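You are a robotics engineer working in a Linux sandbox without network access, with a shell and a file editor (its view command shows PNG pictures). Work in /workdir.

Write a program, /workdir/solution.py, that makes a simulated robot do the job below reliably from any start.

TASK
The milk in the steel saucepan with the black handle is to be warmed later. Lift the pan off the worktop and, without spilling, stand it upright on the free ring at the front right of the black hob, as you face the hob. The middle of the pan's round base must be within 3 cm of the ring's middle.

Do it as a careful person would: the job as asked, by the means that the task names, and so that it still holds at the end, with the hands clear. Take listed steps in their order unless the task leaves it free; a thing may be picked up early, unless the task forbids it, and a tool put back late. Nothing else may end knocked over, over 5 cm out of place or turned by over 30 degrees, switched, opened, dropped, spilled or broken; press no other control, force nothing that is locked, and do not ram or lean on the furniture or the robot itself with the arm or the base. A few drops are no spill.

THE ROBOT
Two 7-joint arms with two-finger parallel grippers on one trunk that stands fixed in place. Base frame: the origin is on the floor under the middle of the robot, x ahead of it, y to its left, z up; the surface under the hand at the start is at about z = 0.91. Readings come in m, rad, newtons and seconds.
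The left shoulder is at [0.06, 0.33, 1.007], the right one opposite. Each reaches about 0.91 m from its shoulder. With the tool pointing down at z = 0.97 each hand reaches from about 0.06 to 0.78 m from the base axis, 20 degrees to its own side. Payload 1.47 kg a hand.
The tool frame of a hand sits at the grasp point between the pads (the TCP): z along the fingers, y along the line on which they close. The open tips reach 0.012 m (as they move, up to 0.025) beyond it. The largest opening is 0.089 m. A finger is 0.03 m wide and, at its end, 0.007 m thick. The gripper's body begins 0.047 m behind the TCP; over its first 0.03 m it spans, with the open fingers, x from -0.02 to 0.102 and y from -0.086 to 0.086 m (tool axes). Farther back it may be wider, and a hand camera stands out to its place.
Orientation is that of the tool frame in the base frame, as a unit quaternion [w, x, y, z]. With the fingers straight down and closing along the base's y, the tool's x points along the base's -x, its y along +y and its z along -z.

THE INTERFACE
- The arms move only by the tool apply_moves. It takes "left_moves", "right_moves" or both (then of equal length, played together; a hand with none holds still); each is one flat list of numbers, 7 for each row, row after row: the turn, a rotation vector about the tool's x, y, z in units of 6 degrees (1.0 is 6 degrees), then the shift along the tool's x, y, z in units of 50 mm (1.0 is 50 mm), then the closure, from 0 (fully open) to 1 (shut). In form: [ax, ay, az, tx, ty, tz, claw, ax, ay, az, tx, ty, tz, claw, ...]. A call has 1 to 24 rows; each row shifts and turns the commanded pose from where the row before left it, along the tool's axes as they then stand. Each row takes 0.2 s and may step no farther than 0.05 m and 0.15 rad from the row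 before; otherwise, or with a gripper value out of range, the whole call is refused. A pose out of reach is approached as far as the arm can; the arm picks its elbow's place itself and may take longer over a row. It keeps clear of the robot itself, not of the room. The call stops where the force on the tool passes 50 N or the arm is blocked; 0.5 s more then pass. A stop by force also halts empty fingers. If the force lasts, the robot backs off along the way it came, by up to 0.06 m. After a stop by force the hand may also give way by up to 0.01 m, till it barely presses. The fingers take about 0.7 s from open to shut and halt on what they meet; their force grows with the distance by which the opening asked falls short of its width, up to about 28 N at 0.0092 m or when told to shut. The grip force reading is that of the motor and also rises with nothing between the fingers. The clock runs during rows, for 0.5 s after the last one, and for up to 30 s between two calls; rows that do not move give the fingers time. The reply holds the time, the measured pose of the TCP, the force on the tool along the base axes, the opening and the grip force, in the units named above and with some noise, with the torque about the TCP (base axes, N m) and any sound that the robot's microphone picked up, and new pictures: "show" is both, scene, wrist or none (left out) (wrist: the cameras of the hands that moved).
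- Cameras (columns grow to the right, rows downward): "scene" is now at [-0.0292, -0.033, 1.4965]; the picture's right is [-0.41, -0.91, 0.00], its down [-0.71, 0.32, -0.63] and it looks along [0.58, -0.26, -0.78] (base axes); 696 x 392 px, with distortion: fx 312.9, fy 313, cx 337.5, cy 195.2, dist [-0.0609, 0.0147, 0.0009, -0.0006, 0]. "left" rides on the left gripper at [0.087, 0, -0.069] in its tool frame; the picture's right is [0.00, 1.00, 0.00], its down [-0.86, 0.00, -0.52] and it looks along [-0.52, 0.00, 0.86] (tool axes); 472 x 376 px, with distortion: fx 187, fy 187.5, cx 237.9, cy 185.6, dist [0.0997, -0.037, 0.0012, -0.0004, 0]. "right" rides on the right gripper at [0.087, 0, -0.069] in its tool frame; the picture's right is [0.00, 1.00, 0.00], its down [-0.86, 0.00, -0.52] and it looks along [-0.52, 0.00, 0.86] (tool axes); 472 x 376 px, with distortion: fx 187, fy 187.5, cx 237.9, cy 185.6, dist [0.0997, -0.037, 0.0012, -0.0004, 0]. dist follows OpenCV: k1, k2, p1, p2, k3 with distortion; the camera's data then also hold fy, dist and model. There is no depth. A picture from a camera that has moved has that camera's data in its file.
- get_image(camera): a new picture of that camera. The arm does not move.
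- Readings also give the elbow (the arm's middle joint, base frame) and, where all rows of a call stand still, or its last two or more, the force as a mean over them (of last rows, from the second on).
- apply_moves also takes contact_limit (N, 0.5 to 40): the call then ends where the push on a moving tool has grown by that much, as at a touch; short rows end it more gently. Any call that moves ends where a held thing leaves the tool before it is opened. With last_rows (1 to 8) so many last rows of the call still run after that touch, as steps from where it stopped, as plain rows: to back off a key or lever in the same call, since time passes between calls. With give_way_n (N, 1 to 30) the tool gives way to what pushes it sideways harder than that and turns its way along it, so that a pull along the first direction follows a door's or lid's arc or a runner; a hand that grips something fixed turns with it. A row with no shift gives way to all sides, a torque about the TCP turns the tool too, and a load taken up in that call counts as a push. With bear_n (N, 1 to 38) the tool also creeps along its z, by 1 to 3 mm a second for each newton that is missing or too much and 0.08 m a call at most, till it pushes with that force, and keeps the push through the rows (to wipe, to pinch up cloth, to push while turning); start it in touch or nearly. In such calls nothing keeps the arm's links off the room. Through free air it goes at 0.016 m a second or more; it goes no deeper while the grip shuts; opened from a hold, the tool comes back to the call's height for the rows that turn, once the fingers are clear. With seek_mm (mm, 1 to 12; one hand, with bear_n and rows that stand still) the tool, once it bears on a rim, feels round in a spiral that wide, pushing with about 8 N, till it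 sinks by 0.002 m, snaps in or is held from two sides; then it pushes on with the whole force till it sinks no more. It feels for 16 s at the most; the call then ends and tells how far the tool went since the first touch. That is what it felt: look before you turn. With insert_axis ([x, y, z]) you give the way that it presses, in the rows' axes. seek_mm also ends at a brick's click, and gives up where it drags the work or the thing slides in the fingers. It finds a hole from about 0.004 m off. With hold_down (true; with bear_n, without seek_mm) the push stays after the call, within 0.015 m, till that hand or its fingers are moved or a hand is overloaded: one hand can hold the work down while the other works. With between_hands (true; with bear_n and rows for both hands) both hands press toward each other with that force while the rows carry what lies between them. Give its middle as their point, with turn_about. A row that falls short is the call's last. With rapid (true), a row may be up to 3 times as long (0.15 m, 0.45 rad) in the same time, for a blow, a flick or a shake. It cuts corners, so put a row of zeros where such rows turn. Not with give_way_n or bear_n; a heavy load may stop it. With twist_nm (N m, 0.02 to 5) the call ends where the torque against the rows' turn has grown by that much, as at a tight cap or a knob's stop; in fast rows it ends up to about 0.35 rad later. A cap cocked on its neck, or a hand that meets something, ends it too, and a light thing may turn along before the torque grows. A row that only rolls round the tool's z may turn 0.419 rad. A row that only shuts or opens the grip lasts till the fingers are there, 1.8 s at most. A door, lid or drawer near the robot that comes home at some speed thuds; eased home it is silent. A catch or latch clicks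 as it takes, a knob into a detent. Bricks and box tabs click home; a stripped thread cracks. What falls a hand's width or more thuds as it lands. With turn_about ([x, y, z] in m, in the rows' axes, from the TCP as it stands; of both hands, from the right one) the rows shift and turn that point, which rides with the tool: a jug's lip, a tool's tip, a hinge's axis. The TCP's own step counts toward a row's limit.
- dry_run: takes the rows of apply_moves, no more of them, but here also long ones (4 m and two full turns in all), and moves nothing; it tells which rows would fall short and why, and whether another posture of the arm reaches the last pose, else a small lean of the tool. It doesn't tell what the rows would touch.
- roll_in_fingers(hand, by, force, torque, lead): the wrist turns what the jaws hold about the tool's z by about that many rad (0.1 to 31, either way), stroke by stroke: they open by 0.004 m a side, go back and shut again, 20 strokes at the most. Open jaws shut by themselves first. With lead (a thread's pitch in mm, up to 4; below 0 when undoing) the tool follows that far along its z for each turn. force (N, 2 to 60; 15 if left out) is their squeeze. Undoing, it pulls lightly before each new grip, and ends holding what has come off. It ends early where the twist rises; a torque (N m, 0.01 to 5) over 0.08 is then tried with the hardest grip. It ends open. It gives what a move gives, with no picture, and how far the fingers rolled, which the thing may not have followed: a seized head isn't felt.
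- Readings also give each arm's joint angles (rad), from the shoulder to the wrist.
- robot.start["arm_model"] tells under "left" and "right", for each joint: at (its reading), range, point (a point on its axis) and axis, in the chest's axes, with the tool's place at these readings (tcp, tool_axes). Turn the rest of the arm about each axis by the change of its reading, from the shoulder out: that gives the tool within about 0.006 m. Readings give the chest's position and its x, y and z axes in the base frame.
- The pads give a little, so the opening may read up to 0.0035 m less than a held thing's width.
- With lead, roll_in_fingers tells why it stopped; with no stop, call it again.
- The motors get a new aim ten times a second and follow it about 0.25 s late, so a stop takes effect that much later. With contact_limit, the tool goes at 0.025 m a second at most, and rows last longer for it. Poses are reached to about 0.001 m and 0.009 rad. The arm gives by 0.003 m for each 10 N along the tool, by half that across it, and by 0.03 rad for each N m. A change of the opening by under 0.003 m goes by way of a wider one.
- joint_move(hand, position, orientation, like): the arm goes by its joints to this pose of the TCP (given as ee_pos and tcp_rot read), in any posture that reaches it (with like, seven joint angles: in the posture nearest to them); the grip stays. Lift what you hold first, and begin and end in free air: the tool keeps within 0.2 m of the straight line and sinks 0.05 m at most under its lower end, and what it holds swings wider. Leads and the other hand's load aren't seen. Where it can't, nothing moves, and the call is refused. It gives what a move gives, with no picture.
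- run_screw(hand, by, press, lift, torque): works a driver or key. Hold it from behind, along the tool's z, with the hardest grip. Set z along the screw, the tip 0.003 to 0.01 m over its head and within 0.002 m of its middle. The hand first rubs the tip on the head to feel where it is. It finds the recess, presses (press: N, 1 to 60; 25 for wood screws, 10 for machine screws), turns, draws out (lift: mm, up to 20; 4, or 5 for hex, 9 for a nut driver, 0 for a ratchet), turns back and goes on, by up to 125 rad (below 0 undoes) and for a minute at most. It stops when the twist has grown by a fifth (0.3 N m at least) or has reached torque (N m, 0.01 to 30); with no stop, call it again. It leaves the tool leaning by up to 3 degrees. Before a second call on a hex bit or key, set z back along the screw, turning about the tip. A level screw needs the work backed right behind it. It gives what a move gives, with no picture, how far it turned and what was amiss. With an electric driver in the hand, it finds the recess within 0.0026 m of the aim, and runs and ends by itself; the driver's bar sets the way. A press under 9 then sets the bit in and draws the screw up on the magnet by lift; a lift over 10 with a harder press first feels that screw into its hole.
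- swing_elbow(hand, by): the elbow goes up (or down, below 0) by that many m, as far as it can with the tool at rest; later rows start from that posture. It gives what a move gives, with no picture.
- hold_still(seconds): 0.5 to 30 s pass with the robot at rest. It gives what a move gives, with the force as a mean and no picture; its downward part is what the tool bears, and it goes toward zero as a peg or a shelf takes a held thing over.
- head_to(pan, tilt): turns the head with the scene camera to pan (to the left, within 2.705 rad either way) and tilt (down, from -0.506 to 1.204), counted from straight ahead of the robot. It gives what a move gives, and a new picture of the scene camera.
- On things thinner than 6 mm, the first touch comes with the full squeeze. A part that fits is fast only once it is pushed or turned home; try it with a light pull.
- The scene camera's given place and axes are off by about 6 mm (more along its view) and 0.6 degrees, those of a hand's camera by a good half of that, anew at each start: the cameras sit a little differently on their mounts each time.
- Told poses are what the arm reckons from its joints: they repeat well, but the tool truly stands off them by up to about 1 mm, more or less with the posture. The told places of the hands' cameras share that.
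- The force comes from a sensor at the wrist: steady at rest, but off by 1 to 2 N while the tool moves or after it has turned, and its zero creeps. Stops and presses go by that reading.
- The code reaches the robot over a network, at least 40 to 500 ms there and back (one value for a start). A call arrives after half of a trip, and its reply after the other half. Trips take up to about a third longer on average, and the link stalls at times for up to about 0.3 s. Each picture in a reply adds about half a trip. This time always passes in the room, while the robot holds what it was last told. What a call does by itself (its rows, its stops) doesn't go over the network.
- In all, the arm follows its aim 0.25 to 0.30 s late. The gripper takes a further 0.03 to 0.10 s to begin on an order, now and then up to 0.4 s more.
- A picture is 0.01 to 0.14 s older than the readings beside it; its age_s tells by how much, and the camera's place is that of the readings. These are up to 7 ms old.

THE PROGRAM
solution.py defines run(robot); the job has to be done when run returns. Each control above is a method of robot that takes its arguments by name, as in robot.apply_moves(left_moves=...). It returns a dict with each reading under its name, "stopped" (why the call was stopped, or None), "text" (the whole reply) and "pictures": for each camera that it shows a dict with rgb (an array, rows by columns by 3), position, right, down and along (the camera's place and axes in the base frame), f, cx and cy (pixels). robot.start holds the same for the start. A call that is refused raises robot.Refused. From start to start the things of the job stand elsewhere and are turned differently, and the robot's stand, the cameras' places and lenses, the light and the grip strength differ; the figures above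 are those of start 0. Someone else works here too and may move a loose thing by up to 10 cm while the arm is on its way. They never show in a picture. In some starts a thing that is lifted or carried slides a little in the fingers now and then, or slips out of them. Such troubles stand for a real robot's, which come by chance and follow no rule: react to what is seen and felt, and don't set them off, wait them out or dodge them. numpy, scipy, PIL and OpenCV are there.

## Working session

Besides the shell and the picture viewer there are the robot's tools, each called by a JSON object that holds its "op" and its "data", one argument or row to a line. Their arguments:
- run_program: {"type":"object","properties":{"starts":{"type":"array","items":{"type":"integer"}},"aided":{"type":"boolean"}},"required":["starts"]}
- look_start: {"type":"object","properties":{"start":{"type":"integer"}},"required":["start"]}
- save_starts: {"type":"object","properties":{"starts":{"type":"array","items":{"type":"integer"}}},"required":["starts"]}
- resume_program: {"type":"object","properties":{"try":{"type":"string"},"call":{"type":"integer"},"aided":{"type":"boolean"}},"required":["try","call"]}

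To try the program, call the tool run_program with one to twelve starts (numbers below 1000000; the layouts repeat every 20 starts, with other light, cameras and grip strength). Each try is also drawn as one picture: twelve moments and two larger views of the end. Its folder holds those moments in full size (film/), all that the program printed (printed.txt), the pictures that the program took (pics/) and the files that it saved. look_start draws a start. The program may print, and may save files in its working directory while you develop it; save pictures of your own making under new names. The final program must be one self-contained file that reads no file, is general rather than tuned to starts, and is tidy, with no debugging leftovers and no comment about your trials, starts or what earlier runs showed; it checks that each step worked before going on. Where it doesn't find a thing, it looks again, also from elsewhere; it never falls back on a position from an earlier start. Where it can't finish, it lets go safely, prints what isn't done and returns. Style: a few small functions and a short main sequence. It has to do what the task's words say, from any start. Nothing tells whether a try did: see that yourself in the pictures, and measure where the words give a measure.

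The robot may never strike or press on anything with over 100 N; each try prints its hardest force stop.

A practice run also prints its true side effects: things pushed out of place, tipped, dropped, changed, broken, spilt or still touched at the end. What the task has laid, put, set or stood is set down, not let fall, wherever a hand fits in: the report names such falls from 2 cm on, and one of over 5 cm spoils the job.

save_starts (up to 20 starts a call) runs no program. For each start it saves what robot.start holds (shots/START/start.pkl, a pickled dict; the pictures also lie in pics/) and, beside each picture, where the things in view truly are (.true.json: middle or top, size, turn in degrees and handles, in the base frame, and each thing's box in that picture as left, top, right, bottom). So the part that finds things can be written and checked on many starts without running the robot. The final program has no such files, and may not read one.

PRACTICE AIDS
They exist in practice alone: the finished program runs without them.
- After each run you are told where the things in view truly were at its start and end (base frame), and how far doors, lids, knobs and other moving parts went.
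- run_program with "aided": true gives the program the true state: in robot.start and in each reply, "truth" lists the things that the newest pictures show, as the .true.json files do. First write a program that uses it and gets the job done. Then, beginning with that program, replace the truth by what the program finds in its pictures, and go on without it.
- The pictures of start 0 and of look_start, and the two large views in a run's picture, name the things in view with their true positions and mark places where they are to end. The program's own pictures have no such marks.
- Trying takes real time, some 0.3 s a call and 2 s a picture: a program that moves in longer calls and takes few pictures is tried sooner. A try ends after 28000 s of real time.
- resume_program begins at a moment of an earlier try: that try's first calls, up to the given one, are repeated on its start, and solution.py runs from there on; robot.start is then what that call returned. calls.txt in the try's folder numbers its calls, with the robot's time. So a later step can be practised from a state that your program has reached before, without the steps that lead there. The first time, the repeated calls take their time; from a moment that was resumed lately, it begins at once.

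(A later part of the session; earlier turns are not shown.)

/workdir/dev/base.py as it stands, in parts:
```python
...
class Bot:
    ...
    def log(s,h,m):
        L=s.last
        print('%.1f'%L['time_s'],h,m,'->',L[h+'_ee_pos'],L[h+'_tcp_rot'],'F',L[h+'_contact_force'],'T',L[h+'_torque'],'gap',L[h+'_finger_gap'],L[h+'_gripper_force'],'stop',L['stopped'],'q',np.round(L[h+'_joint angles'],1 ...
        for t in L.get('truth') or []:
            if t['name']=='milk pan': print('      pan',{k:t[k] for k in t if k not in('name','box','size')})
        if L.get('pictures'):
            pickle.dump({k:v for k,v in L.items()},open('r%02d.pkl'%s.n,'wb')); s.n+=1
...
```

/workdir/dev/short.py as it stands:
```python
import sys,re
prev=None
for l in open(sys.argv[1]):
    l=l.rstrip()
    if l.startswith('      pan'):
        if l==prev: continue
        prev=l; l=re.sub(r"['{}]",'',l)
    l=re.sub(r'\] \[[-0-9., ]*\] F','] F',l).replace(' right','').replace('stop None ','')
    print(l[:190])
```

```bash
cd /workdir; for d in $(ls -d runs/* | tail -3); do echo $d; python3 dev/short.py $d/printed.txt; done
```

```text
runs/006_start1
1.7 go [ 0.343 -0.188  1.28 ] -> [0.3425, -0.1885, 1.2803] F [0.1, -0.1, 0.4] T [0.0, 0.01, -0.01] gap 0.0888 0.0 q [ 1.2 -0.3 -0.5  1.4 -0.2  2.1 -2.5]
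      pan centre: [0.486, -0.189, 0.959], yaw: -90.0, tilt: 0, foot_top_z: [0.91, 1.008], handles: [[0.489, -0.274, 0.986]]
3.1 jm -> [0.4205, -0.2198, 1.2801] F [0.2, 0.3, 0.3] T [-0.04, 0.03, 0.0] gap 0.0888 0.1 q [ 1.6 -0.2 -1.1  1.2 -0.2  2.1 -2.7]
6.8 left go [0.28 0.48 1.22] -> [0.2796, 0.4808, 1.219] F [0.0, -0.2, 0.1] T [0.03, 0.0, -0.01] gap 0.0888 0.1 q [ 1.1 -1.  -0.6  1.7 -0.6  2.3 -2.8]
8.1 head -> [0.4203, -0.2201, 1.2801] F [0.3, -0.3, -0.1] T [0.05, 0.05, 0.0] gap 0.0888 0.0 q [ 1.6 -0.2 -1.1  1.2 -0.2  2.1 -2.7]
10.0 go [ 0.489 -0.164  1.2  ] -> [0.489, -0.1647, 1.2001] F [-0.2, 0.0, -0.2] T [0.02, -0.03, 0.0] gap 0.0888 0.0 q [ 1.5  0.1 -1.3  1.3  0.1  1.8 -2.9]
14.4 go [ 0.462 -0.25   1.13 ] -> [0.462, -0.2495, 1.1298] F [1.7, 1.5, 1.2] T [-0.16, 0.25, -0.08] gap 0.0521 0.0 q [ 0.7 -0.9 -0.7  2.9 -0.8 -0.1 -1.6]
16.9 go [ 0.442 -0.25   1.03 ] -> [0.4429, -0.2499, 1.0302] F [2.6, 1.5, 1.8] T [-0.18, 0.34, -0.01] gap 0.0521 0.1 q [ 0.5 -0.6 -0.8  3.1 -0.8 -0.6 -1.7]
19.2 go [ 0.442 -0.25   0.99 ] -> [0.4423, -0.2497, 0.9898] F [-0.3, -0.3, 0.0] T [0.01, -0.01, 0.0] gap 0.0521 0.2 q [ 0.7 -0.3 -1.   3.1 -0.8 -0.9 -1.7]
22.2 go [ 0.489 -0.226  0.973] -> [0.4899, -0.2261, 0.973] F [-0.2, 0.0, 0.2] T [-0.01, 0.03, -0.02] gap 0.0521 0.1 q [ 0.9  0.1 -1.   2.9 -0.6 -1.1 -1.5]
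24.1 grip 1 -> [0.4896, -0.2266, 0.9726] F [-2.1, -1.8, 1.6] T [-0.23, -0.08, 0.04] gap 0.0192 25.8 q [ 0.9  0.1 -1.   2.9 -0.6 -1.1 -1.5]
27.1 go [ 0.489 -0.226  1.003] -> [0.4894, -0.2265, 1.0031] F [-0.1, -0.2, -6.4] T [-0.62, 0.0, -0.01] gap 0.0187 26.6 q [ 0.9 -0.2 -1.   2.9 -0.6 -0.9 -1.6]
      pan centre: [0.486, -0.188, 0.991], yaw: -92.0, tilt: 3, foot_top_z: [0.936, 1.046], handles: [[0.488, -0.274, 1.016]]
30.7 go [ 0.506 -0.105  1.003] -> [0.5052, -0.1041, 1.0034] F [-0.3, 0.3, -6.2] T [-0.62, 0.01, -0.06] gap 0.0187 25.4 q [ 1.1 -0.  -0.6  2.8 -0.  -0.9 -1.7]
      pan centre: [0.502, -0.066, 0.991], yaw: -92.0, tilt: 3, foot_top_z: [0.937, 1.044], handles: [[0.503, -0.152, 1.017]]
34.2 go [0.523 0.017 1.003] -> [0.5222, 0.0161, 1.0025] F [-0.3, 0.2, -6.0] T [-0.63, 0.02, -0.02] gap 0.0187 25.4 q [ 1.2  0.2 -0.4  2.5  0.4 -0.8 -1.8]
      pan centre: [0.519, 0.054, 0.99], yaw: -92.0, tilt: 3, foot_top_z: [0.936, 1.043], handles: [[0.521, -0.032, 1.016]]
35.2 go [0.523 0.017 1.002] -> [0.523, 0.0174, 1.003] F [-0.2, 0.1, -6.3] T [-0.62, 0.0, -0.02] gap 0.0187 26.2 q [ 1.2  0.2 -0.4  2.5  0.4 -0.8 -1.8]
      pan centre: [0.52, 0.055, 0.99], yaw: -92.0, tilt: 2, foot_top_z: [0.938, 1.043], handles: [[0.521, -0.03, 1.017]]
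38.5 go [0.523 0.017 0.975] -> [0.5221, 0.0171, 0.9797] F [0.9, 0.3, -3.4] T [-0.35, -0.09, 0.06] gap 0.0187 25.5 stop stopped in row 13 (right hand): the force on the tool changed by as muc
      pan centre: [0.519, 0.055, 0.967], yaw: -93.0, tilt: 2, foot_top_z: [0.913, 1.021], handles: [[0.52, -0.031, 0.993]]
41.3 grip 0.42 -> [0.5226, 0.0171, 0.9785] F [0.4, 0.3, 0.4] T [-0.05, 0.09, -0.02] gap 0.0516 0.0 q [ 1.2  0.3 -0.4  2.5  0.3 -0.9 -1.7]
      pan centre: [0.519, 0.055, 0.965], yaw: -91.0, tilt: 0, foot_top_z: [0.916, 1.014], handles: [[0.52, -0.031, 0.992]]
43.0 go [ 0.472 -0.009  0.997] -> [0.471, -0.0089, 0.997] F [0.3, 0.1, 0.2] T [-0.01, 0.05, 0.0] gap 0.0516 0.0 q [ 1.3  0.1 -0.4  2.7  0.5 -0.9 -1.8]
45.1 go [ 0.472 -0.059  1.177] -> [0.4727, -0.0596, 1.1768] F [-0.1, 0.2, -0.1] T [-0.01, 0.01, -0.04] gap 0.0511 0.0 q [ 1.1 -0.4 -0.1  2.4  1.4 -0.5 -3. ]
ERR [-4.20761497e-03 -2.43687750e-05]
runs/006_start18
1.2 go [ 0.344 -0.187  1.28 ] -> [0.3445, -0.1881, 1.2797] F [-0.2, -0.1, -0.1] T [0.01, -0.02, 0.0] gap 0.0888 0.2 q [ 1.2 -0.3 -0.5  1.4 -0.2  2.1 -2.5]
      pan centre: [0.633, -0.227, 0.959], yaw: -90.0, tilt: 0, foot_top_z: [0.91, 1.008], handles: [[0.637, -0.312, 0.986]]
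2.8 jm -> [0.4201, -0.2197, 1.2797] F [-0.1, 0.2, -0.4] T [-0.02, -0.02, 0.0] gap 0.0888 0.0 q [ 1.6 -0.2 -1.1  1.2 -0.2  2.1 -2.7]
6.2 left go [0.28 0.48 1.22] -> [0.2803, 0.48, 1.2199] F [0.0, 0.1, 0.0] T [-0.01, -0.02, 0.0] gap 0.0888 0.2 q [ 1.1 -1.  -0.6  1.7 -0.6  2.2 -2.8]
7.6 head -> [0.4201, -0.2201, 1.2797] F [-0.2, -0.1, -0.2] T [0.02, -0.03, -0.01] gap 0.0888 0.1 q [ 1.6 -0.2 -1.1  1.2 -0.2  2.1 -2.7]
10.3 go [ 0.637 -0.202  1.2  ] -> [0.58, -0.2075, 1.2195] F [-0.1, -0.3, -0.2] T [0.04, 0.01, -0.01] gap 0.0888 0.0 q [ 0.4  0.6 -0.6  0.4  0.4  2.2 -3. ]
15.1 go [ 0.61  -0.288  1.13 ] -> [0.6101, -0.287, 1.1297] F [-0.7, -0.3, 3.2] T [-0.19, 0.38, 0.0] gap 0.0521 0.0 q [ 1.3 -0.7 -1.1  2.4  0.6 -0.2 -2.9]
17.7 go [ 0.59  -0.288  1.03 ] -> [0.5897, -0.287, 1.0301] F [-0.6, -0.4, 3.5] T [-0.21, 0.42, 0.02] gap 0.0521 0.0 q [ 1.5 -0.9 -1.4  2.6  0.1 -0.5 -2.7]
20.1 go [ 0.59  -0.288  0.99 ] -> [0.591, -0.2891, 0.9897] F [-0.4, -0.3, -0.1] T [0.0, -0.02, 0.0] gap 0.0521 0.0 q [ 1.6 -0.9 -1.6  2.7 -0.  -0.5 -2.7]
23.4 go [ 0.637 -0.264  0.973] -> [0.6372, -0.2632, 0.9732] F [-0.2, 0.0, -0.2] T [0.02, -0.04, -0.01] gap 0.0521 0.0 q [ 1.9 -0.9 -1.7  2.5 -0.1 -0.6 -2.6]
26.4 grip 1 -> [0.6369, -0.2629, 0.9729] F [-0.1, 0.1, -1.2] T [-0.41, -0.03, 0.05] gap 0.0191 27.9 q [ 1.9 -0.9 -1.7  2.5 -0.1 -0.6 -2.6]
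      pan centre: [0.634, -0.226, 0.96], yaw: -90.0, tilt: 0, foot_top_z: [0.91, 1.01], handles: [[0.637, -0.311, 0.987]]
29.6 go [ 0.637 -0.264  1.003] -> [0.6366, -0.2645, 1.0033] F [0.0, 0.2, -6.5] T [-0.6, -0.01, -0.03] gap 0.0191 27.7 q [ 1.8 -0.8 -1.7  2.5 -0.  -0.5 -2.6]
      pan centre: [0.634, -0.227, 0.991], yaw: -92.0, tilt: 1, foot_top_z: [0.939, 1.042], handles: [[0.636, -0.313, 1.017]]
33.3 go [ 0.629 -0.148  1.003] -> [0.6298, -0.1491, 1.0029] F [-0.1, 0.1, -6.3] T [-0.6, 0.02, -0.02] gap 0.0191 27.6 q [ 2.2 -0.7 -1.8  2.4  0.2 -0.8 -2.5]
      pan centre: [0.628, -0.112, 0.991], yaw: -93.0, tilt: 2, foot_top_z: [0.938, 1.043], handles: [[0.628, -0.197, 1.017]]
36.8 go [ 0.622 -0.032  1.003] -> [0.6218, -0.0323, 1.0028] F [-0.1, -0.1, -6.5] T [-0.59, 0.0, -0.01] gap 0.0191 28.1 q [ 2.7 -0.7 -1.9  2.3  0.5 -0.9 -2.6]
      pan centre: [0.62, 0.005, 0.99], yaw: -93.0, tilt: 2, foot_top_z: [0.937, 1.043], handles: [[0.62, -0.081, 1.017]]
38.0 go [ 0.62  -0.032  1.003] -> [0.6207, -0.0324, 1.0031] F [-0.1, -0.1, -6.5] T [-0.58, -0.01, 0.0] gap 0.0191 28.1 q [ 2.7 -0.7 -1.9  2.3  0.5 -0.9 -2.6]
      pan centre: [0.619, 0.005, 0.99], yaw: -93.0, tilt: 2, foot_top_z: [0.938, 1.043], handles: [[0.619, -0.081, 1.018]]
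41.6 go [ 0.62  -0.032  0.975] -> [0.6202, -0.0311, 0.9794] F [0.1, 0.2, -4.8] T [-0.43, -0.06, 0.02] gap 0.0191 27.8 stop stopped in row 14 (right hand): the force on the tool changed by as
      pan centre: [0.618, 0.006, 0.967], yaw: -93.0, tilt: 2, foot_top_z: [0.914, 1.019], handles: [[0.619, -0.079, 0.993]]
44.0 grip 0.42 -> [0.6204, -0.0313, 0.9791] F [-0.1, 0.1, 0.1] T [-0.02, 0.02, -0.02] gap 0.0515 0.1 q [ 2.7 -0.8 -2.   2.3  0.4 -0.9 -2.6]
      pan centre: [0.618, 0.006, 0.965], yaw: -92.0, tilt: 0, foot_top_z: [0.916, 1.014], handles: [[0.619, -0.079, 0.992]]
45.8 go [ 0.57  -0.057  0.997] -> [0.5689, -0.0578, 0.9979] F [0.1, 0.0, 0.1] T [-0.01, 0.03, 0.0] gap 0.0515 0.1 q [ 2.5 -0.6 -1.8  2.5  0.4 -1.  -2.5]
48.2 go [ 0.57  -0.107  1.177] -> [0.5695, -0.107, 1.1769] F [0.1, 0.0, -0.3] T [0.0, -0.02, 0.0] gap 0.0515 0.1 q [ 1.3 -0.3 -0.6  2.3  1.  -0.3 -2.8]
ERR [-0.00241608  0.00190253]
runs/006_start7
1.8 go [ 0.468 -0.646  1.28 ] -> [0.4674, -0.6468, 1.2374] F [-0.6, 0.4, 0.1] T [-0.07, -0.1, 0.0] gap 0.089 0.1 q [-0.6  0.6 -0.3  0.4  0.2  2.2  2.4]
      pan centre: [0.588, -0.116, 0.959], yaw: -90.0, tilt: 0, foot_top_z: [0.91, 1.008], handles: [[0.591, -0.201, 0.986]]
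8.5 jm -> [0.4203, -0.2199, 1.2798] F [-0.6, -0.2, 0.4] T [0.02, -0.09, 0.0] gap 0.089 0.0 q [ 1.6 -0.2 -1.1  1.2 -0.2  2.1 -2.7]
11.8 left go [0.28 0.48 1.22] -> [0.2803, 0.4797, 1.2198] F [-0.1, -0.3, 0.1] T [0.06, -0.02, -0.01] gap 0.089 0.1 q [ 1.1 -1.  -0.6  1.7 -0.6  2.2 -2.8]
13.2 head -> [0.4204, -0.2199, 1.2799] F [-0.3, 0.0, -0.5] T [-0.01, -0.05, 0.01] gap 0.089 0.0 q [ 1.6 -0.2 -1.1  1.2 -0.2  2.1 -2.7]
16.0 go [ 0.591 -0.091  1.2  ] -> [0.554, -0.1186, 1.216] F [-0.5, 0.2, 0.2] T [-0.04, -0.07, 0.01] gap 0.089 0.1 q [ 0.6  0.7 -0.9  0.4  0.7  2.2 -2.9]
20.8 go [ 0.564 -0.177  1.13 ] -> [0.5643, -0.1775, 1.1305] F [1.6, -1.1, -1.0] T [0.07, -0.07, 0.25] gap 0.0518 0.1 q [ 1.  -0.4 -0.7  2.6 -0.2 -0.4 -1.8]
23.6 go [ 0.544 -0.177  1.03 ] -> [0.5442, -0.1768, 1.0296] F [1.7, -0.6, -0.6] T [0.01, -0.01, 0.21] gap 0.0518 0.1 q [ 1.3 -0.1 -1.2  2.7 -0.4 -0.8 -1.6]
26.1 go [ 0.544 -0.177  0.99 ] -> [0.5446, -0.1772, 0.9891] F [-0.2, -0.1, 0.4] T [-0.01, 0.04, -0.01] gap 0.0518 0.1 q [ 1.2  0.3 -1.2  2.7 -0.6 -1.1 -1.3]
29.6 go [ 0.591 -0.153  0.973] -> [0.5907, -0.1525, 0.9726] F [0.2, -0.3, 0.3] T [-0.01, 0.04, 0.05] gap 0.0518 0.0 q [ 1.1  0.5 -1.   2.5 -0.5 -1.1 -1.1]
31.8 grip 1 -> [0.5913, -0.1528, 0.9727] F [-0.2, -0.3, -0.1] T [0.04, -0.16, 0.06] gap 0.0192 28.5 q [ 1.1  0.5 -1.   2.5 -0.5 -1.1 -1.1]
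34.2 go [ 0.591 -0.153  1.003] -> [0.5911, -0.1532, 1.0026] F [0.2, 0.5, -6.2] T [-0.64, 0.03, -0.04] gap 0.0192 27.8 q [ 1.2  0.4 -1.1  2.5 -0.6 -1.  -1.1]
      pan centre: [0.588, -0.116, 0.989], yaw: -92.0, tilt: 1, foot_top_z: [0.938, 1.041], handles: [[0.59, -0.201, 1.016]]
37.9 go [ 0.607 -0.043  1.003] -> [0.6067, -0.043, 1.0036] F [0.3, 0.1, -6.2] T [-0.61, 0.04, 0.02] gap 0.0192 27.9 q [ 1.3  0.5 -1.   2.4 -0.3 -0.8 -1.1]
      pan centre: [0.604, -0.006, 0.99], yaw: -91.0, tilt: 2, foot_top_z: [0.938, 1.042], handles: [[0.606, -0.092, 1.017]]
42.3 go [0.623 0.067 1.003] -> [0.6233, 0.0669, 1.0027] F [-0.2, 0.3, -6.1] T [-0.64, 0.08, -0.05] gap 0.0192 27.9 q [ 1.4  0.7 -1.   2.1 -0.1 -0.6 -1.1]
      pan centre: [0.624, 0.106, 0.988], yaw: -96.0, tilt: 2, foot_top_z: [0.935, 1.041], handles: [[0.62, 0.021, 1.016]]
43.9 go [0.614 0.066 1.003] -> [0.6134, 0.0655, 1.0029] F [0.5, -0.1, -6.1] T [-0.61, 0.11, 0.04] gap 0.0192 27.8 q [ 1.5  0.7 -1.   2.1 -0.1 -0.6 -1.1]
      pan centre: [0.614, 0.105, 0.988], yaw: -96.0, tilt: 2, foot_top_z: [0.935, 1.041], handles: [[0.61, 0.02, 1.016]]
47.4 go [0.614 0.066 0.975] -> [0.6127, 0.0662, 0.9809] F [0.0, -0.1, -4.0] T [-0.35, -0.14, -0.03] gap 0.0189 27.4 stop stopped in row 13 (right hand): the force on the tool changed by as m
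      pan centre: [0.614, 0.106, 0.967], yaw: -96.0, tilt: 2, foot_top_z: [0.915, 1.019], handles: [[0.609, 0.02, 0.993]]
50.6 grip 0.42 -> [0.613, 0.0663, 0.9806] F [-0.4, 0.6, -0.1] T [-0.03, -0.03, -0.1] gap 0.0515 0.0 q [ 1.4  0.7 -0.9  2.1 -0.1 -0.7 -1.1]
      pan centre: [0.614, 0.105, 0.965], yaw: -95.0, tilt: 0, foot_top_z: [0.916, 1.014], handles: [[0.609, 0.02, 0.992]]
52.5 go [0.562 0.04  0.999] -> [0.5621, 0.0397, 0.9985] F [-0.3, 0.6, 0.2] T [-0.04, 0.01, -0.09] gap 0.0515 0.1 q [ 1.6  0.6 -1.1  2.4 -0.  -0.7 -1.2]
54.9 go [ 0.562 -0.01   1.179] -> [0.5611, -0.0086, 1.1789] F [-0.4, 0.6, -0.5] T [0.01, -0.08, -0.11] gap 0.0515 0.0 q [ 2.8  0.2 -2.3  2.3 -0.1 -0.3 -1.4]
ERR [-0.00405508  0.00039115]
```

```bash
cd /workdir; cat > dev/stage.py <<'E'
import cv2, numpy as np, glob, sys
d=sys.argv[1]
g=sorted(glob.glob(d+'/pics/*_scene.png'))[1:]
print([x[-13:-10] for x in g])
idx=[int(a) for a in sys.argv[2].split(',')]
T=[]
for i in idx:
    s=cv2.imread(g[i]); w=cv2.imread(g[i].replace('scene','right'))
    if w is None: w=np.zeros((376,472,3),np.uint8)
    T.append(np.hstack([s[8:384,130:600],w]))
if len(T)%2: T.append(T[0]*0)
cv2.imwrite('/workdir/dev/z.png',np.vstack([np.hstack(T[i:i+2]) for i in range(0,len(T),2)]))
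E
python3 dev/stage.py runs/006_start1 0,1,2,3,4,7,8,9
```

```text
['005', '006', '007', '009', '010', '012', '013', '014', '016', '019'][ WARN:0@0.029] global loadsave.cpp:275 findDecoder imread_('runs/006_start1/pics/005_right.png'): can't open/read file: check file path/integrity
```

View /workdir/dev/z.png

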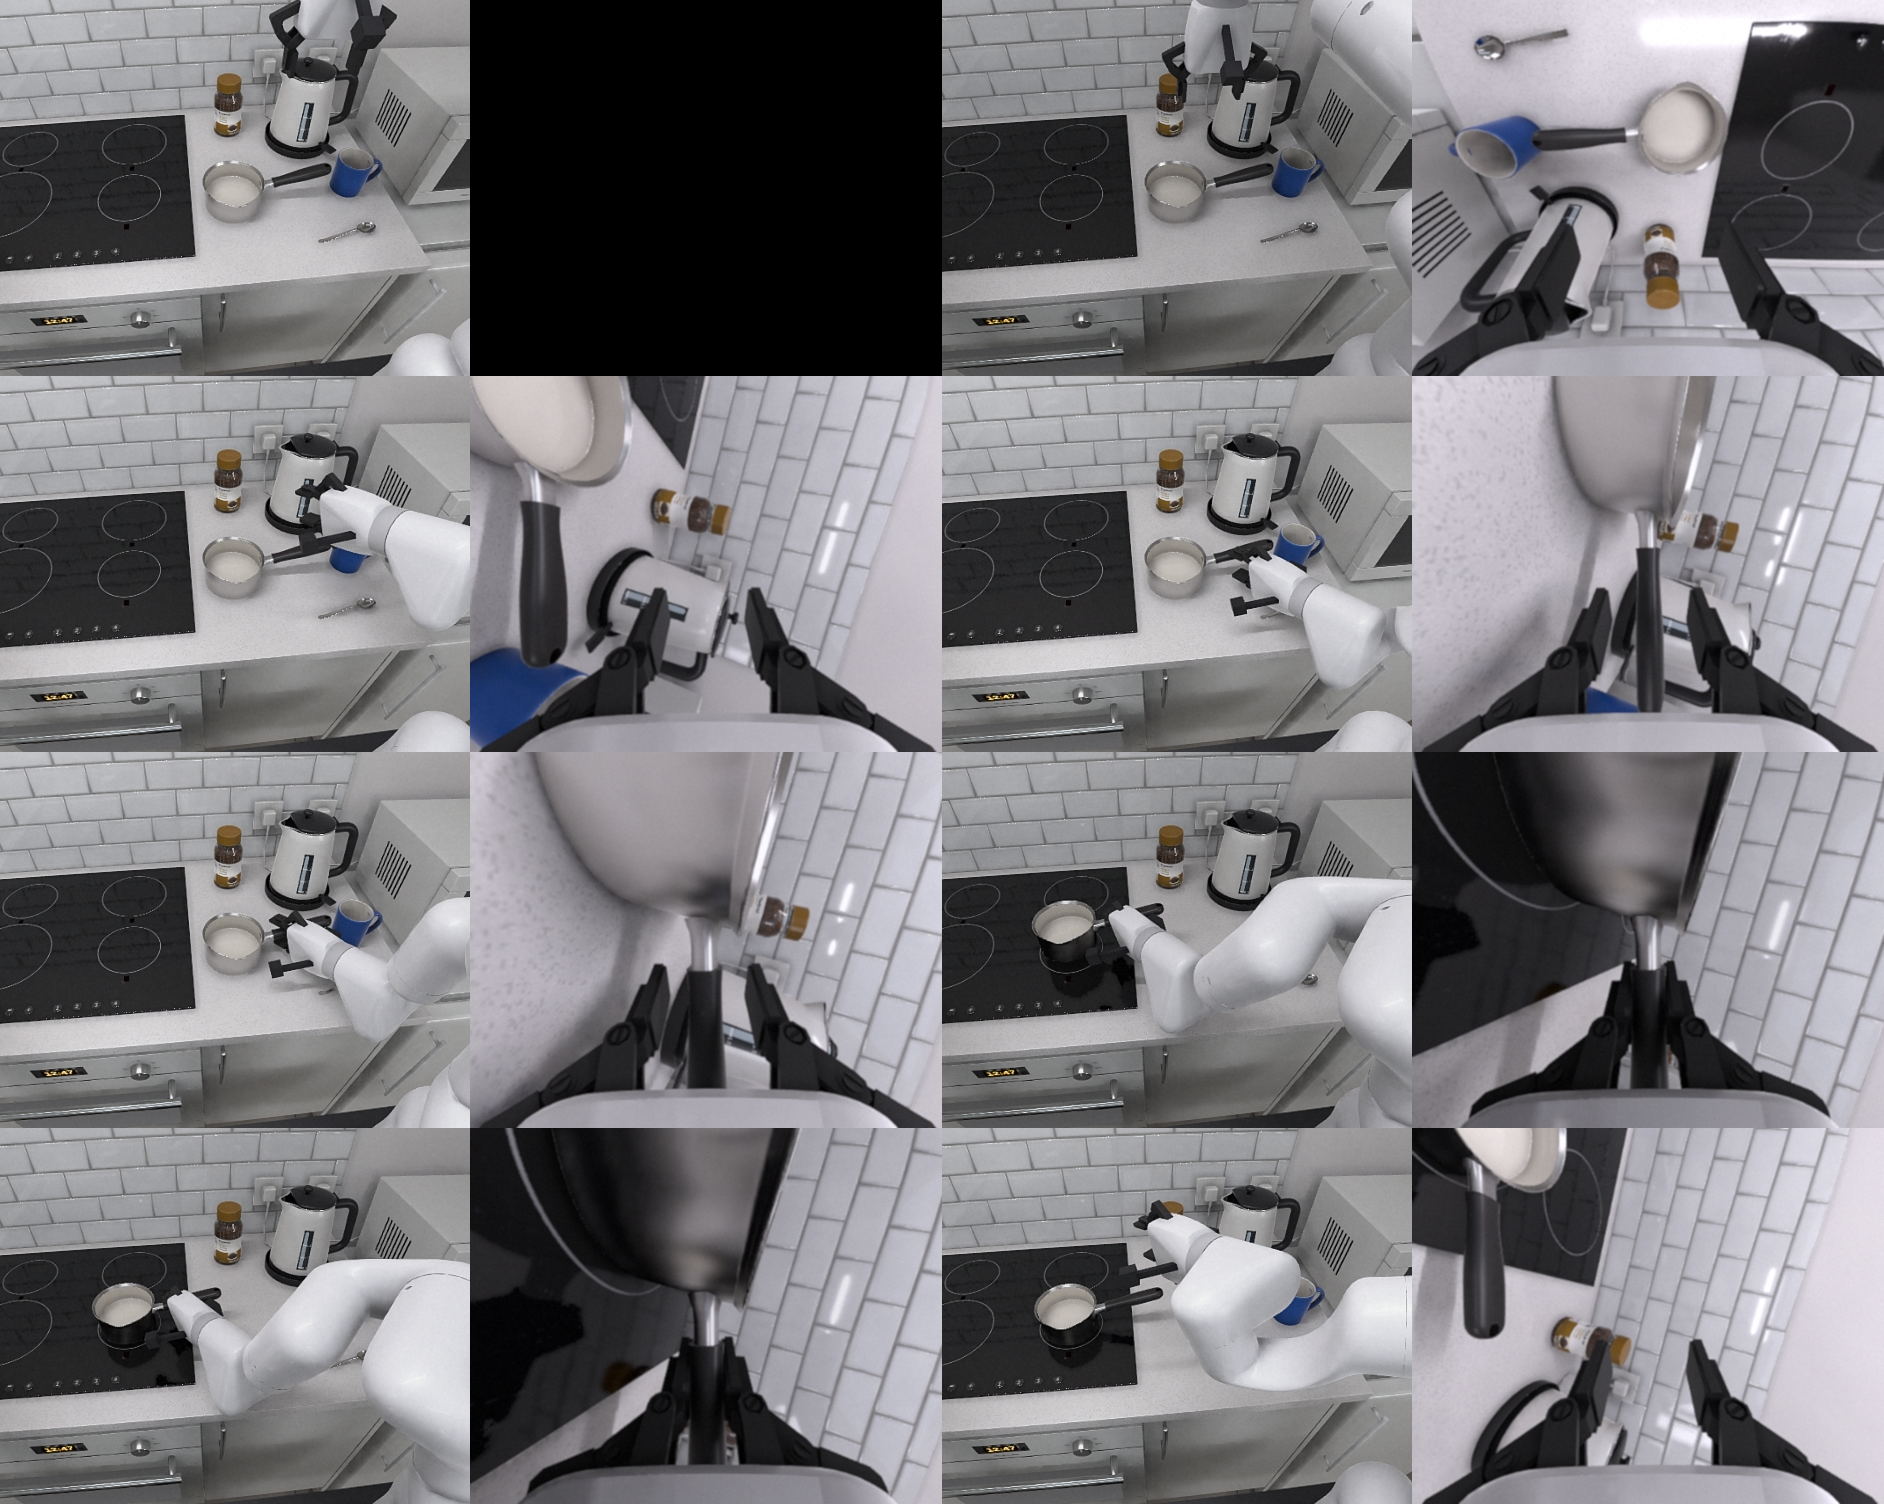

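```bash
cd /workdir; cat > dev/vis0.py <<'E'
import numpy as np, cv2, json, pickle
def load(path):
    c=json.load(open(path+'.json')); c={k:(np.array(v) if isinstance(v,list) else v) for k,v in c.items()}
    c['rgb']=cv2.imread(path+'.png')[...,::-1].copy(); return c
def project(cam,P):
    d=np.asarray(P,float)-cam['position']; z=d@cam['along']
    x,y=d@cam['right']/z,d@cam['down']/z
    k1,k2,p1,p2,k3=cam['dist']; r=x*x+y*y; g=1+r*(k1+r*(k2+r*k3))
    return np.stack([cam['cx']+cam['f']*(x*g+2*p1*x*y+p2*(r+2*x*x)),cam['cy']+cam['fy']*(y*g+p1*(r+2*y*y)+2*p2*x*y)],-1)
def rect(cam,P):
    uv=project(cam,P).astype(np.float32); return cv2.remap(cam['rgb'],uv[...,0],uv[...,1],cv2.INTER_CUBIC)[...,::-1].copy()
E
cat > dev/g1.py <<'E'
import sys; sys.path.insert(0,'dev')
from vis0 import *
C=np.array([0.541,-0.177]); res=0.0004
s,t=np.meshgrid(np.arange(-0.09,0.24,res),np.arange(-0.09,0.09,res))
out=[]
for f in ('runs/002_start0/pics/004_right','runs/002_start0/pics/005_right','runs/002_start0/pics/006_right','runs/002_start0/pics/003_scene'):
    cam=load(f)
    z=np.where(s<0.08,0.985,0.986+(s-0.16)*0.27)
    im=rect(cam,np.stack([C[0]-t,C[1]-s,z],-1))
    for a in np.arange(-0.08,0.24,0.02):
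        x=int((a+0.09)/res); cv2.line(im,(x,0),(x,12),(0,0,255)); cv2.putText(im,'%d'%round(a*1000),(x-10,25),0,0.35,(0,0,255)); cv2.line(im,(x,222),(x,228),(0,0,255))
    for r in (0.069,):
        for a in np.arange(0,6.28,0.1): cv2.circle(im,(int((r*np.cos(a)+0.09)/res),int((r*np.sin(a)+0.09)/res)),1,(0,255,0))
    out.append(im)
cv2.imwrite('dev/z.png',np.vstack([np.hstack(out[:2]),np.hstack(out[2:])]))
E
python3 dev/g1.py
```

```text
(no output)
```

View /workdir/dev/z.png

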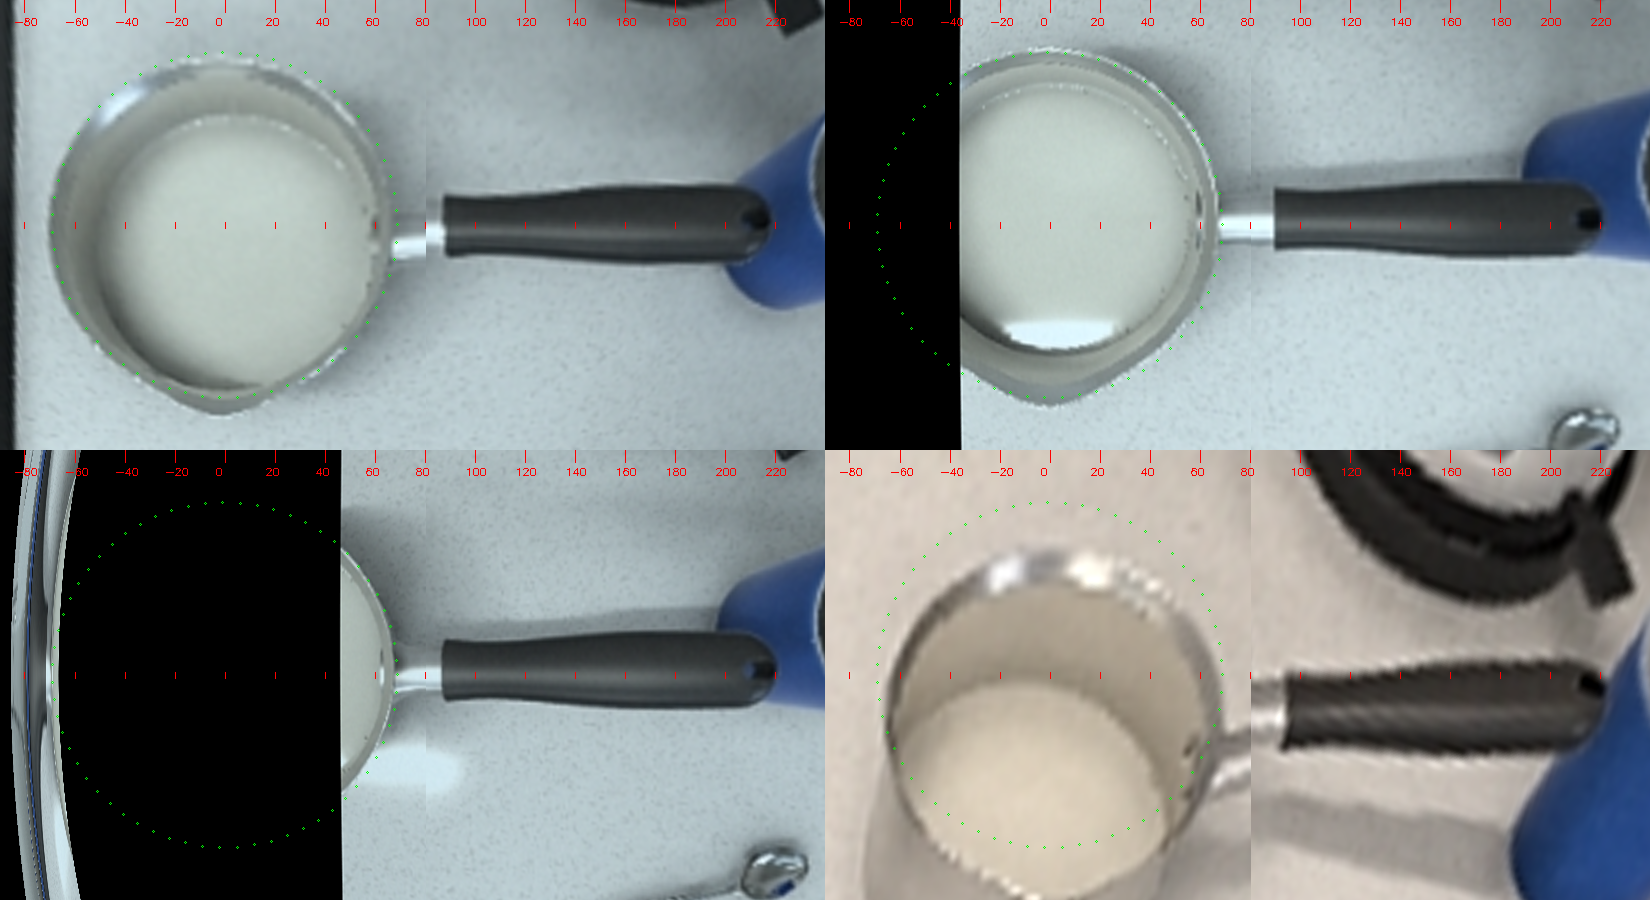

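```bash
cd /workdir; cat > dev/p_head.py <<'E'
"""Carry a pan of milk by its handle to the front right ring of the hob.

Pinched from above, the rounded handle would swivel between the pads. So the right hand
comes from the side and takes it with one finger below it and one on top.
"""
from collections import namedtuple

import cv2
import numpy as np
from scipy.ndimage import map_coordinates, maximum_filter
from scipy.optimize import minimize
from scipy.spatial.transform import Rotation

UP = np.array([0.0, 0.0, 1.0])
WORKTOP_Z = 0.91
HOB_Z = WORKTOP_Z + 0.006

# The pan's shape (m), measured from the middle of its base.
RIM_RADIUS, RIM_HEIGHT = 0.068, 0.072
HANDLE_OUT = np.array([0.088, 0.105, 0.125, 0.145, 0.165, 0.205, 0.219])
HANDLE_HALF_WIDTH = np.array([0.0125, 0.0118, 0.0128, 0.0148, 0.0155, 0.0140, 0.0050])
HANDLE_HALF_THICKNESS = 0.0095
HANDLE_ROOT_HEIGHT, HANDLE_SLOPE = 0.033, 0.27

# Top views cover this part of the worktop (base x and y, m).
CELL = 0.002
GRID = np.stack(np.meshgrid(np.arange(0.2, 1.0, CELL), np.arange(-0.65, 0.75, CELL), indexing="ij"), -1)

Pan = namedtuple("Pan", "xy z heading")
Hob = namedtuple("Hob", "outline ring")

E
cat > dev/p_see.py <<'E'

# ---------------------------------------------------------------- seeing

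class View:
    """A picture whose shade (log brightness, 0 for white) can be read at points in the room."""

    def __init__(self, picture):
        self.camera = picture
        self.eye = np.asarray(picture["position"], float)
        value = cv2.GaussianBlur(np.asarray(picture["rgb"], np.float32), (0, 0), 0.6).max(axis=2) + 8
        self.image = np.log(value / np.percentile(value, 80))

    def pixels(self, points):
        camera, ray = self.camera, points - self.eye
        depth = np.maximum(ray @ camera["along"], 1e-6)
        x, y = (np.clip(ray @ camera[axis] / depth, -2, 2) for axis in ("right", "down"))
        k1, k2, p1, p2, k3 = camera.get("dist", np.zeros(5))
        r2 = np.minimum(x * x + y * y, 2.5)
        radial = 1 + r2 * (k1 + r2 * (k2 + r2 * k3))
        u = x * radial + 2 * p1 * x * y + p2 * (r2 + 2 * x * x)
        v = y * radial + 2 * p2 * x * y + p1 * (r2 + 2 * y * y)
        return np.stack([camera["cy"] + camera.get("fy", camera["f"]) * v, camera["cx"] + camera["f"] * u])

    def shade(self, points):
        """The shade at these points; nan where they are out of the picture."""
        return map_coordinates(self.image, self.pixels(points), order=1, cval=np.nan)

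    def from_above(self, z):
        return self.shade(np.dstack([GRID, np.full(GRID.shape[:2], z)]))

    def across(self, points, normals):
        """The shades just inside and just outside an outline."""
        reach = 1.3 * np.linalg.norm(points - self.eye, axis=-1, keepdims=True) / self.camera["f"]
        return self.shade(points - reach * normals), self.shade(points + reach * normals)


def level(angle):
    return np.stack([np.cos(angle), np.sin(angle), np.zeros_like(angle)], -1)


def unit(vectors):
    return vectors / np.linalg.norm(vectors, axis=-1, keepdims=True)


def circle_kernel(radius):
    """Weights that average round a circle, and each cell's direction from its middle."""
    half = int(radius / CELL) + 4
    i, j = np.mgrid[-half:half + 1, -half:half + 1]
    weight = np.exp(-0.5 * (np.hypot(i, j) - radius / CELL) ** 2)
    return weight / weight.sum(), np.arctan2(j, i)


def peaks(score, count):
    """The cells of the highest peaks, best first."""
    cells = np.argwhere((score == maximum_filter(score, 15)) & (score > 0))
    return [tuple(cell) for cell in cells[np.argsort(-score[tuple(cells.T)])[:count]]]


def find_hob(view):
    """The big black plate, with the middle of the ring in its front right quarter; or None."""
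    top = np.nan_to_num(view.from_above(HOB_Z)).astype(np.float32)
    plain = cv2.medianBlur(cv2.morphologyEx(top, cv2.MORPH_OPEN, np.ones((7, 7))), 5)
    dark = cv2.morphologyEx(np.uint8(plain < -0.85), cv2.MORPH_OPEN, np.ones((25, 25)))
    contours = cv2.findContours(dark, cv2.RETR_EXTERNAL, cv2.CHAIN_APPROX_SIMPLE)[0]
    if not contours:
        return None
    hull = cv2.convexHull(max(contours, key=cv2.contourArea))
    if cv2.contourArea(hull) * CELL ** 2 < 0.18:
        return None
    middle_column, middle_row = cv2.minAreaRect(hull)[0]
    plate = cv2.fillConvexPoly(np.zeros_like(dark), hull, 1)
    lines = np.clip((top - plain) / 0.4, 0, 1) * plate
    score = np.max([cv2.filter2D(lines, -1, circle_kernel(r)[0]) for r in np.arange(0.06, 0.115, CELL)], axis=0)
    score[int(middle_row):] = score[:, int(middle_column):] = 0
    for cell in peaks(score * plate, 1):
        DBG['ring']=score[cell],cv2.contourArea(hull) * CELL ** 2
        if score[cell] > 0.35:
            return Hob(np.float32(GRID[hull[:, 0, 1], hull[:, 0, 0]]), GRID[cell])
    return None


def handle_point(pan, out):
    """The point on the handle's axis that lies so far out from the pan's middle."""
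    slanted = level(pan.heading) + HANDLE_SLOPE * UP
    return np.r_[pan.xy, pan.z + HANDLE_ROOT_HEIGHT] + np.multiply.outer(out, slanted)


def handle_axes(heading):
    """Unit vectors along the handle, level across it, and up through it."""
    along = unit(level(heading) + HANDLE_SLOPE * UP)
    across = level(heading + np.pi / 2)
    return along, across, np.cross(along, across)


def edge_strength(inside, outside, half):
    step = np.nan_to_num(np.abs(outside - inside))
    return step / (step + half)


def rim_match(view, pan):
    """How well the picture shows the rim there, from 0 to 1."""
    normals = level(np.linspace(0, 2 * np.pi, 90, endpoint=False))
    points = np.r_[pan.xy, pan.z + RIM_HEIGHT] + RIM_RADIUS * normals
    return edge_strength(*view.across(points, normals), 0.12).mean()


def handle_match(view, pan):
    """How well the picture shows the black handle there, from 0 to 1."""
    along, across, through = handle_axes(pan.heading)
    out = np.linspace(HANDLE_OUT[0] + 0.004, HANDLE_OUT[-2], 20)
    axis = handle_point(pan, out)
    side = unit(np.cross(along, axis - view.eye))
    half = np.hypot(np.interp(out, HANDLE_OUT, HANDLE_HALF_WIDTH) * (side @ across),
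                    HANDLE_HALF_THICKNESS * (side @ through))[:, None]
    spread = np.linspace(-0.005, 0.005, 6)[:, None] * side[0]
    collar, tip = handle_point(pan, HANDLE_OUT[[0, -1]])
    points = np.vstack([axis + half * side, axis - half * side, collar + spread, tip + spread[2:4]])
    normals = np.vstack([side, -side, [-along] * 6, [along] * 2])
    black = np.clip((-0.45 - np.nan_to_num(view.shade(points - 0.006 * normals))) / 0.3, 0, 1)
    return (black * edge_strength(*view.across(points, normals), 0.3)).mean()


def polish(match, guess, steps):
    """Climb from the guess to the nearest best match."""
    simplex = guess + np.vstack([np.zeros(len(steps)), np.diag(steps)])
    best = minimize(lambda p: -match(p), guess, method="Nelder-Mead",
                    options={"initial_simplex": simplex, "xatol": 2e-4, "fatol": 1e-3})
    return best.x, -best.fun


def rim_candidates(view, base_z, count, near=None):
    """The middles of the roundest pan-sized outlines that are light inside."""
    top = view.from_above(base_z + RIM_HEIGHT)
    gx, gy = np.nan_to_num(np.gradient(top))
    slope = np.hypot(gx, gy)
    strength, direction = slope / (slope + 0.04), np.arctan2(gy, gx)
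    weight, angle = circle_kernel(RIM_RADIUS)
    score = sum(cv2.filter2D(strength * wave(2 * direction), -1, weight * wave(2 * angle))
                for wave in (np.cos, np.sin))
    score[cv2.blur(np.nan_to_num(top, nan=-2), (35, 35)) < -0.55] = 0
    if near is not None:
        score[np.linalg.norm(GRID - near, axis=-1) > 0.06] = 0
    return [GRID[cell] for cell in peaks(score, count)]


def find_rim(view, base_z, near):
    """The middle of the pan, by its rim alone, if it is close to where it is expected; or None."""
    fits = [polish(lambda xy: rim_match(view, Pan(xy, base_z, 0.0)), guess, [0.002, 0.002])
            for guess in rim_candidates(view, base_z, 2, near)]
    xy, match = max(fits, key=lambda fit: fit[1], default=(None, 0))
    DBG['rim']=match
    return xy if match > 0.42 else None


def find_pan(view, base_z, near=None):
    """The pan, by its rim and handle together; or None."""
    def match(p):
        pan = Pan(p[:2], base_z, p[2])
        return (rim_match(view, pan) + handle_match(view, pan)) / 2

    fits = []
    for xy in rim_candidates(view, base_z, 6, near):
        heading = max(np.radians(np.arange(-180, 180, 1.5)), key=lambda a: handle_match(view, Pan(xy, base_z, a)))
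        fits.append(polish(match, np.r_[xy, heading], [0.003, 0.003, 0.02]))
    best, _ = max(fits, key=lambda fit: fit[1], default=(np.zeros(3), 0))
    pan = Pan(best[:2], base_z, best[2])
    DBG['pan']=rim_match(view, pan),handle_match(view, pan),sorted([f[1] for f in fits])[::-1][:2]
    return pan if rim_match(view, pan) > 0.36 and handle_match(view, pan) > 0.33 else None

E
cat > dev/t1.py <<'E'
import pickle, json, sys, time, glob
DBG={}
exec(open('dev/p_head.py').read()+open('dev/p_see.py').read())
np.set_printoptions(precision=3,suppress=True,linewidth=200)
def tp(t):
    hd=np.radians(t['yaw']); return np.array(t['handles'][0][:2])-0.16*np.array([np.cos(hd),np.sin(hd)]),hd
if __name__=='__main__':
  for i in map(int,sys.argv[1:]):
    s=pickle.load(open(f'shots/{i}/start.pkl','rb')); T={}
    for c in ('scene','right','left'):
        for t in json.load(open(f'shots/{i}/pics/000_{c}.true.json'))['things']: T[t['name']]=t
    C,hd=tp(T['milk pan']); ring=np.array(T['hob front right ring']['top'][:2]); out=[]
    t0=time.time(); DBG.clear()
    h=find_hob(View(s['pictures']['scene'])); out.append('ring %s %s'%(h and (h.ring-ring)*1000,np.array(DBG.get('ring'))))
    for c in ('scene','right'):
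        p=find_pan(View(s['pictures'][c]),0.91); d=DBG['pan']
        out.append('%s %s rim %.2f hdl %.2f %s'%(c,p and np.round(np.r_[(p.xy-C)*1000,np.degrees(p.heading-hd)],1),d[0],d[1],np.round(d[2],2)))
    print(i,' | '.join(out),'%.1fs'%(time.time()-t0))
E
python3 dev/t1.py $(seq 0 19)
```

```text
0 ring [-15.   1.] [0.785 0.274] | scene [-15.9   1.4   1.1] rim 0.62 hdl 0.76 [0.69 0.58] | right [0.8 2.  0.2] rim 0.58 hdl 0.75 [0.66 0.43] 4.9s
1 ring [13.  1.] [0.807 0.312] | scene [12.4 -3.3  0.2] rim 0.54 hdl 0.70 [0.62 0.42] | right [-2.8 -2.6  1.4] rim 0.50 hdl 0.67 [0.59 0.45] 4.3s
2 ring [-9.  7.] [0.825 0.271] | scene [-11.3   6.2   1.2] rim 0.66 hdl 0.69 [0.68 0.47] | right None rim 0.38 hdl 0.32 [0.35 0.35] 4.4s
3 ring [ -5. -11.] [0.766 0.292] | scene [ -5.1 -12.7   0.8] rim 0.60 hdl 0.76 [0.68 0.51] | right [-6.2 -3.6  1.3] rim 0.55 hdl 0.69 [0.62 0.51] 4.3s
4 ring [11. -1.] [0.867 0.283] | scene [ 7.5 -3.1  1.1] rim 0.59 hdl 0.69 [0.64 0.49] | right [  43.7 -133.1   69.5] rim 0.61 hdl 0.48 [0.54 0.5 ] 4.3s
5 ring [-7. -5.] [0.714 0.276] | scene [-10.   -3.6   1.4] rim 0.60 hdl 0.66 [0.63 0.45] | right [-8.9  1.4  0.8] rim 0.56 hdl 0.60 [0.58 0.48] 4.2s
6 ring [5. 5.] [0.807 0.291] | scene [2.4 4.5 0.4] rim 0.62 hdl 0.60 [0.61 0.46] | right [-7.6 -2.9  0.3] rim 0.54 hdl 0.56 [0.55 0.47] 4.1s
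7 ring [-5.  3.] [0.704 0.278] | scene [-11.2  -0.   -0. ] rim 0.64 hdl 0.77 [0.71 0.46] | right [   4.4 -381.9  111.9] rim 0.53 hdl 0.39 [0.46 0.33] 4.2s
8 ring [ 5. -3.] [0.787 0.297] | scene [-0.1 -2.6  0.8] rim 0.59 hdl 0.78 [0.68 0.54] | right [-2.3 -2.   0.4] rim 0.57 hdl 0.75 [0.66 0.44] 4.2s
9 ring [10.  7.] [0.719 0.295] | scene [4.4 3.4 1.3] rim 0.64 hdl 0.72 [0.68 0.54] | right [-2.6 -2.5  0.8] rim 0.65 hdl 0.62 [0.64 0.45] 4.3s
10 ring [7. 3.] [0.692 0.299] | scene [ 7. -2.  1.] rim 0.56 hdl 0.68 [0.62 0.53] | right [-2.8 -0.5  0.4] rim 0.64 hdl 0.68 [0.66 0.44] 4.3s
11 ring [-13.  -3.] [0.696 0.287] | scene [-14.7  -1.1   1.3] rim 0.60 hdl 0.77 [0.68 0.59] | right [-0.9 -2.3  1.1] rim 0.57 hdl 0.74 [0.65 0.4 ] 4.1s
12 ring [25.  9.] [0.863 0.314] | scene [19.5  2.1  3.5] rim 0.53 hdl 0.73 [0.63 0.46] | right [-13.4  -0.2   1.1] rim 0.58 hdl 0.69 [0.63 0.4 ] 4.0s
13 ring [-17.   1.] [0.685 0.272] | scene [-20.6   7.    1.7] rim 0.61 hdl 0.66 [0.63 0.5 ] | right [-0.6 -3.1  0.7] rim 0.57 hdl 0.69 [0.63 0.49] 4.1s
14 ring [-2.  5.] [0.861 0.274] | scene [-5.6  7.6  1.5] rim 0.64 hdl 0.77 [0.7  0.58] | right [ -24.7 -201.7   83.2] rim 0.58 hdl 0.50 [0.54 0.53] 4.0s
15 ring [1. 3.] [0.789 0.299] | scene [-0.3 -0.1  1.2] rim 0.60 hdl 0.61 [0.6  0.56] | right [-0.4 -4.9  1. ] rim 0.53 hdl 0.64 [0.59 0.47] 4.0s
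16 ring [ 5. 11.] [0.793 0.295] | scene [ 3.2 10.3  0.2] rim 0.62 hdl 0.62 [0.62 0.49] | right [-0.4 -1.8 -0.6] rim 0.53 hdl 0.58 [0.56 0.45] 4.2s
17 ring [11. -3.] [0.592 0.284] | scene [ 4.3 -4.5  0.4] rim 0.64 hdl 0.71 [0.67 0.56] | right [-6.2  2.7  0.5] rim 0.65 hdl 0.62 [0.63 0.5 ] 4.5s
18 ring [-9. -9.] [0.835 0.298] | scene [-9.2 -9.7  2.2] rim 0.60 hdl 0.63 [0.61 0.46] | right [ 3.  -3.4  1.3] rim 0.60 hdl 0.67 [0.63 0.44] 4.2s
19 ring [-15.  -3.] [0.812 0.292] | scene [-13.9  -0.1   1.5] rim 0.62 hdl 0.61 [0.61 0.57] | right [-1.8  1.   0.6] rim 0.54 hdl 0.48 [0.51 0.4 ] 4.2s
```

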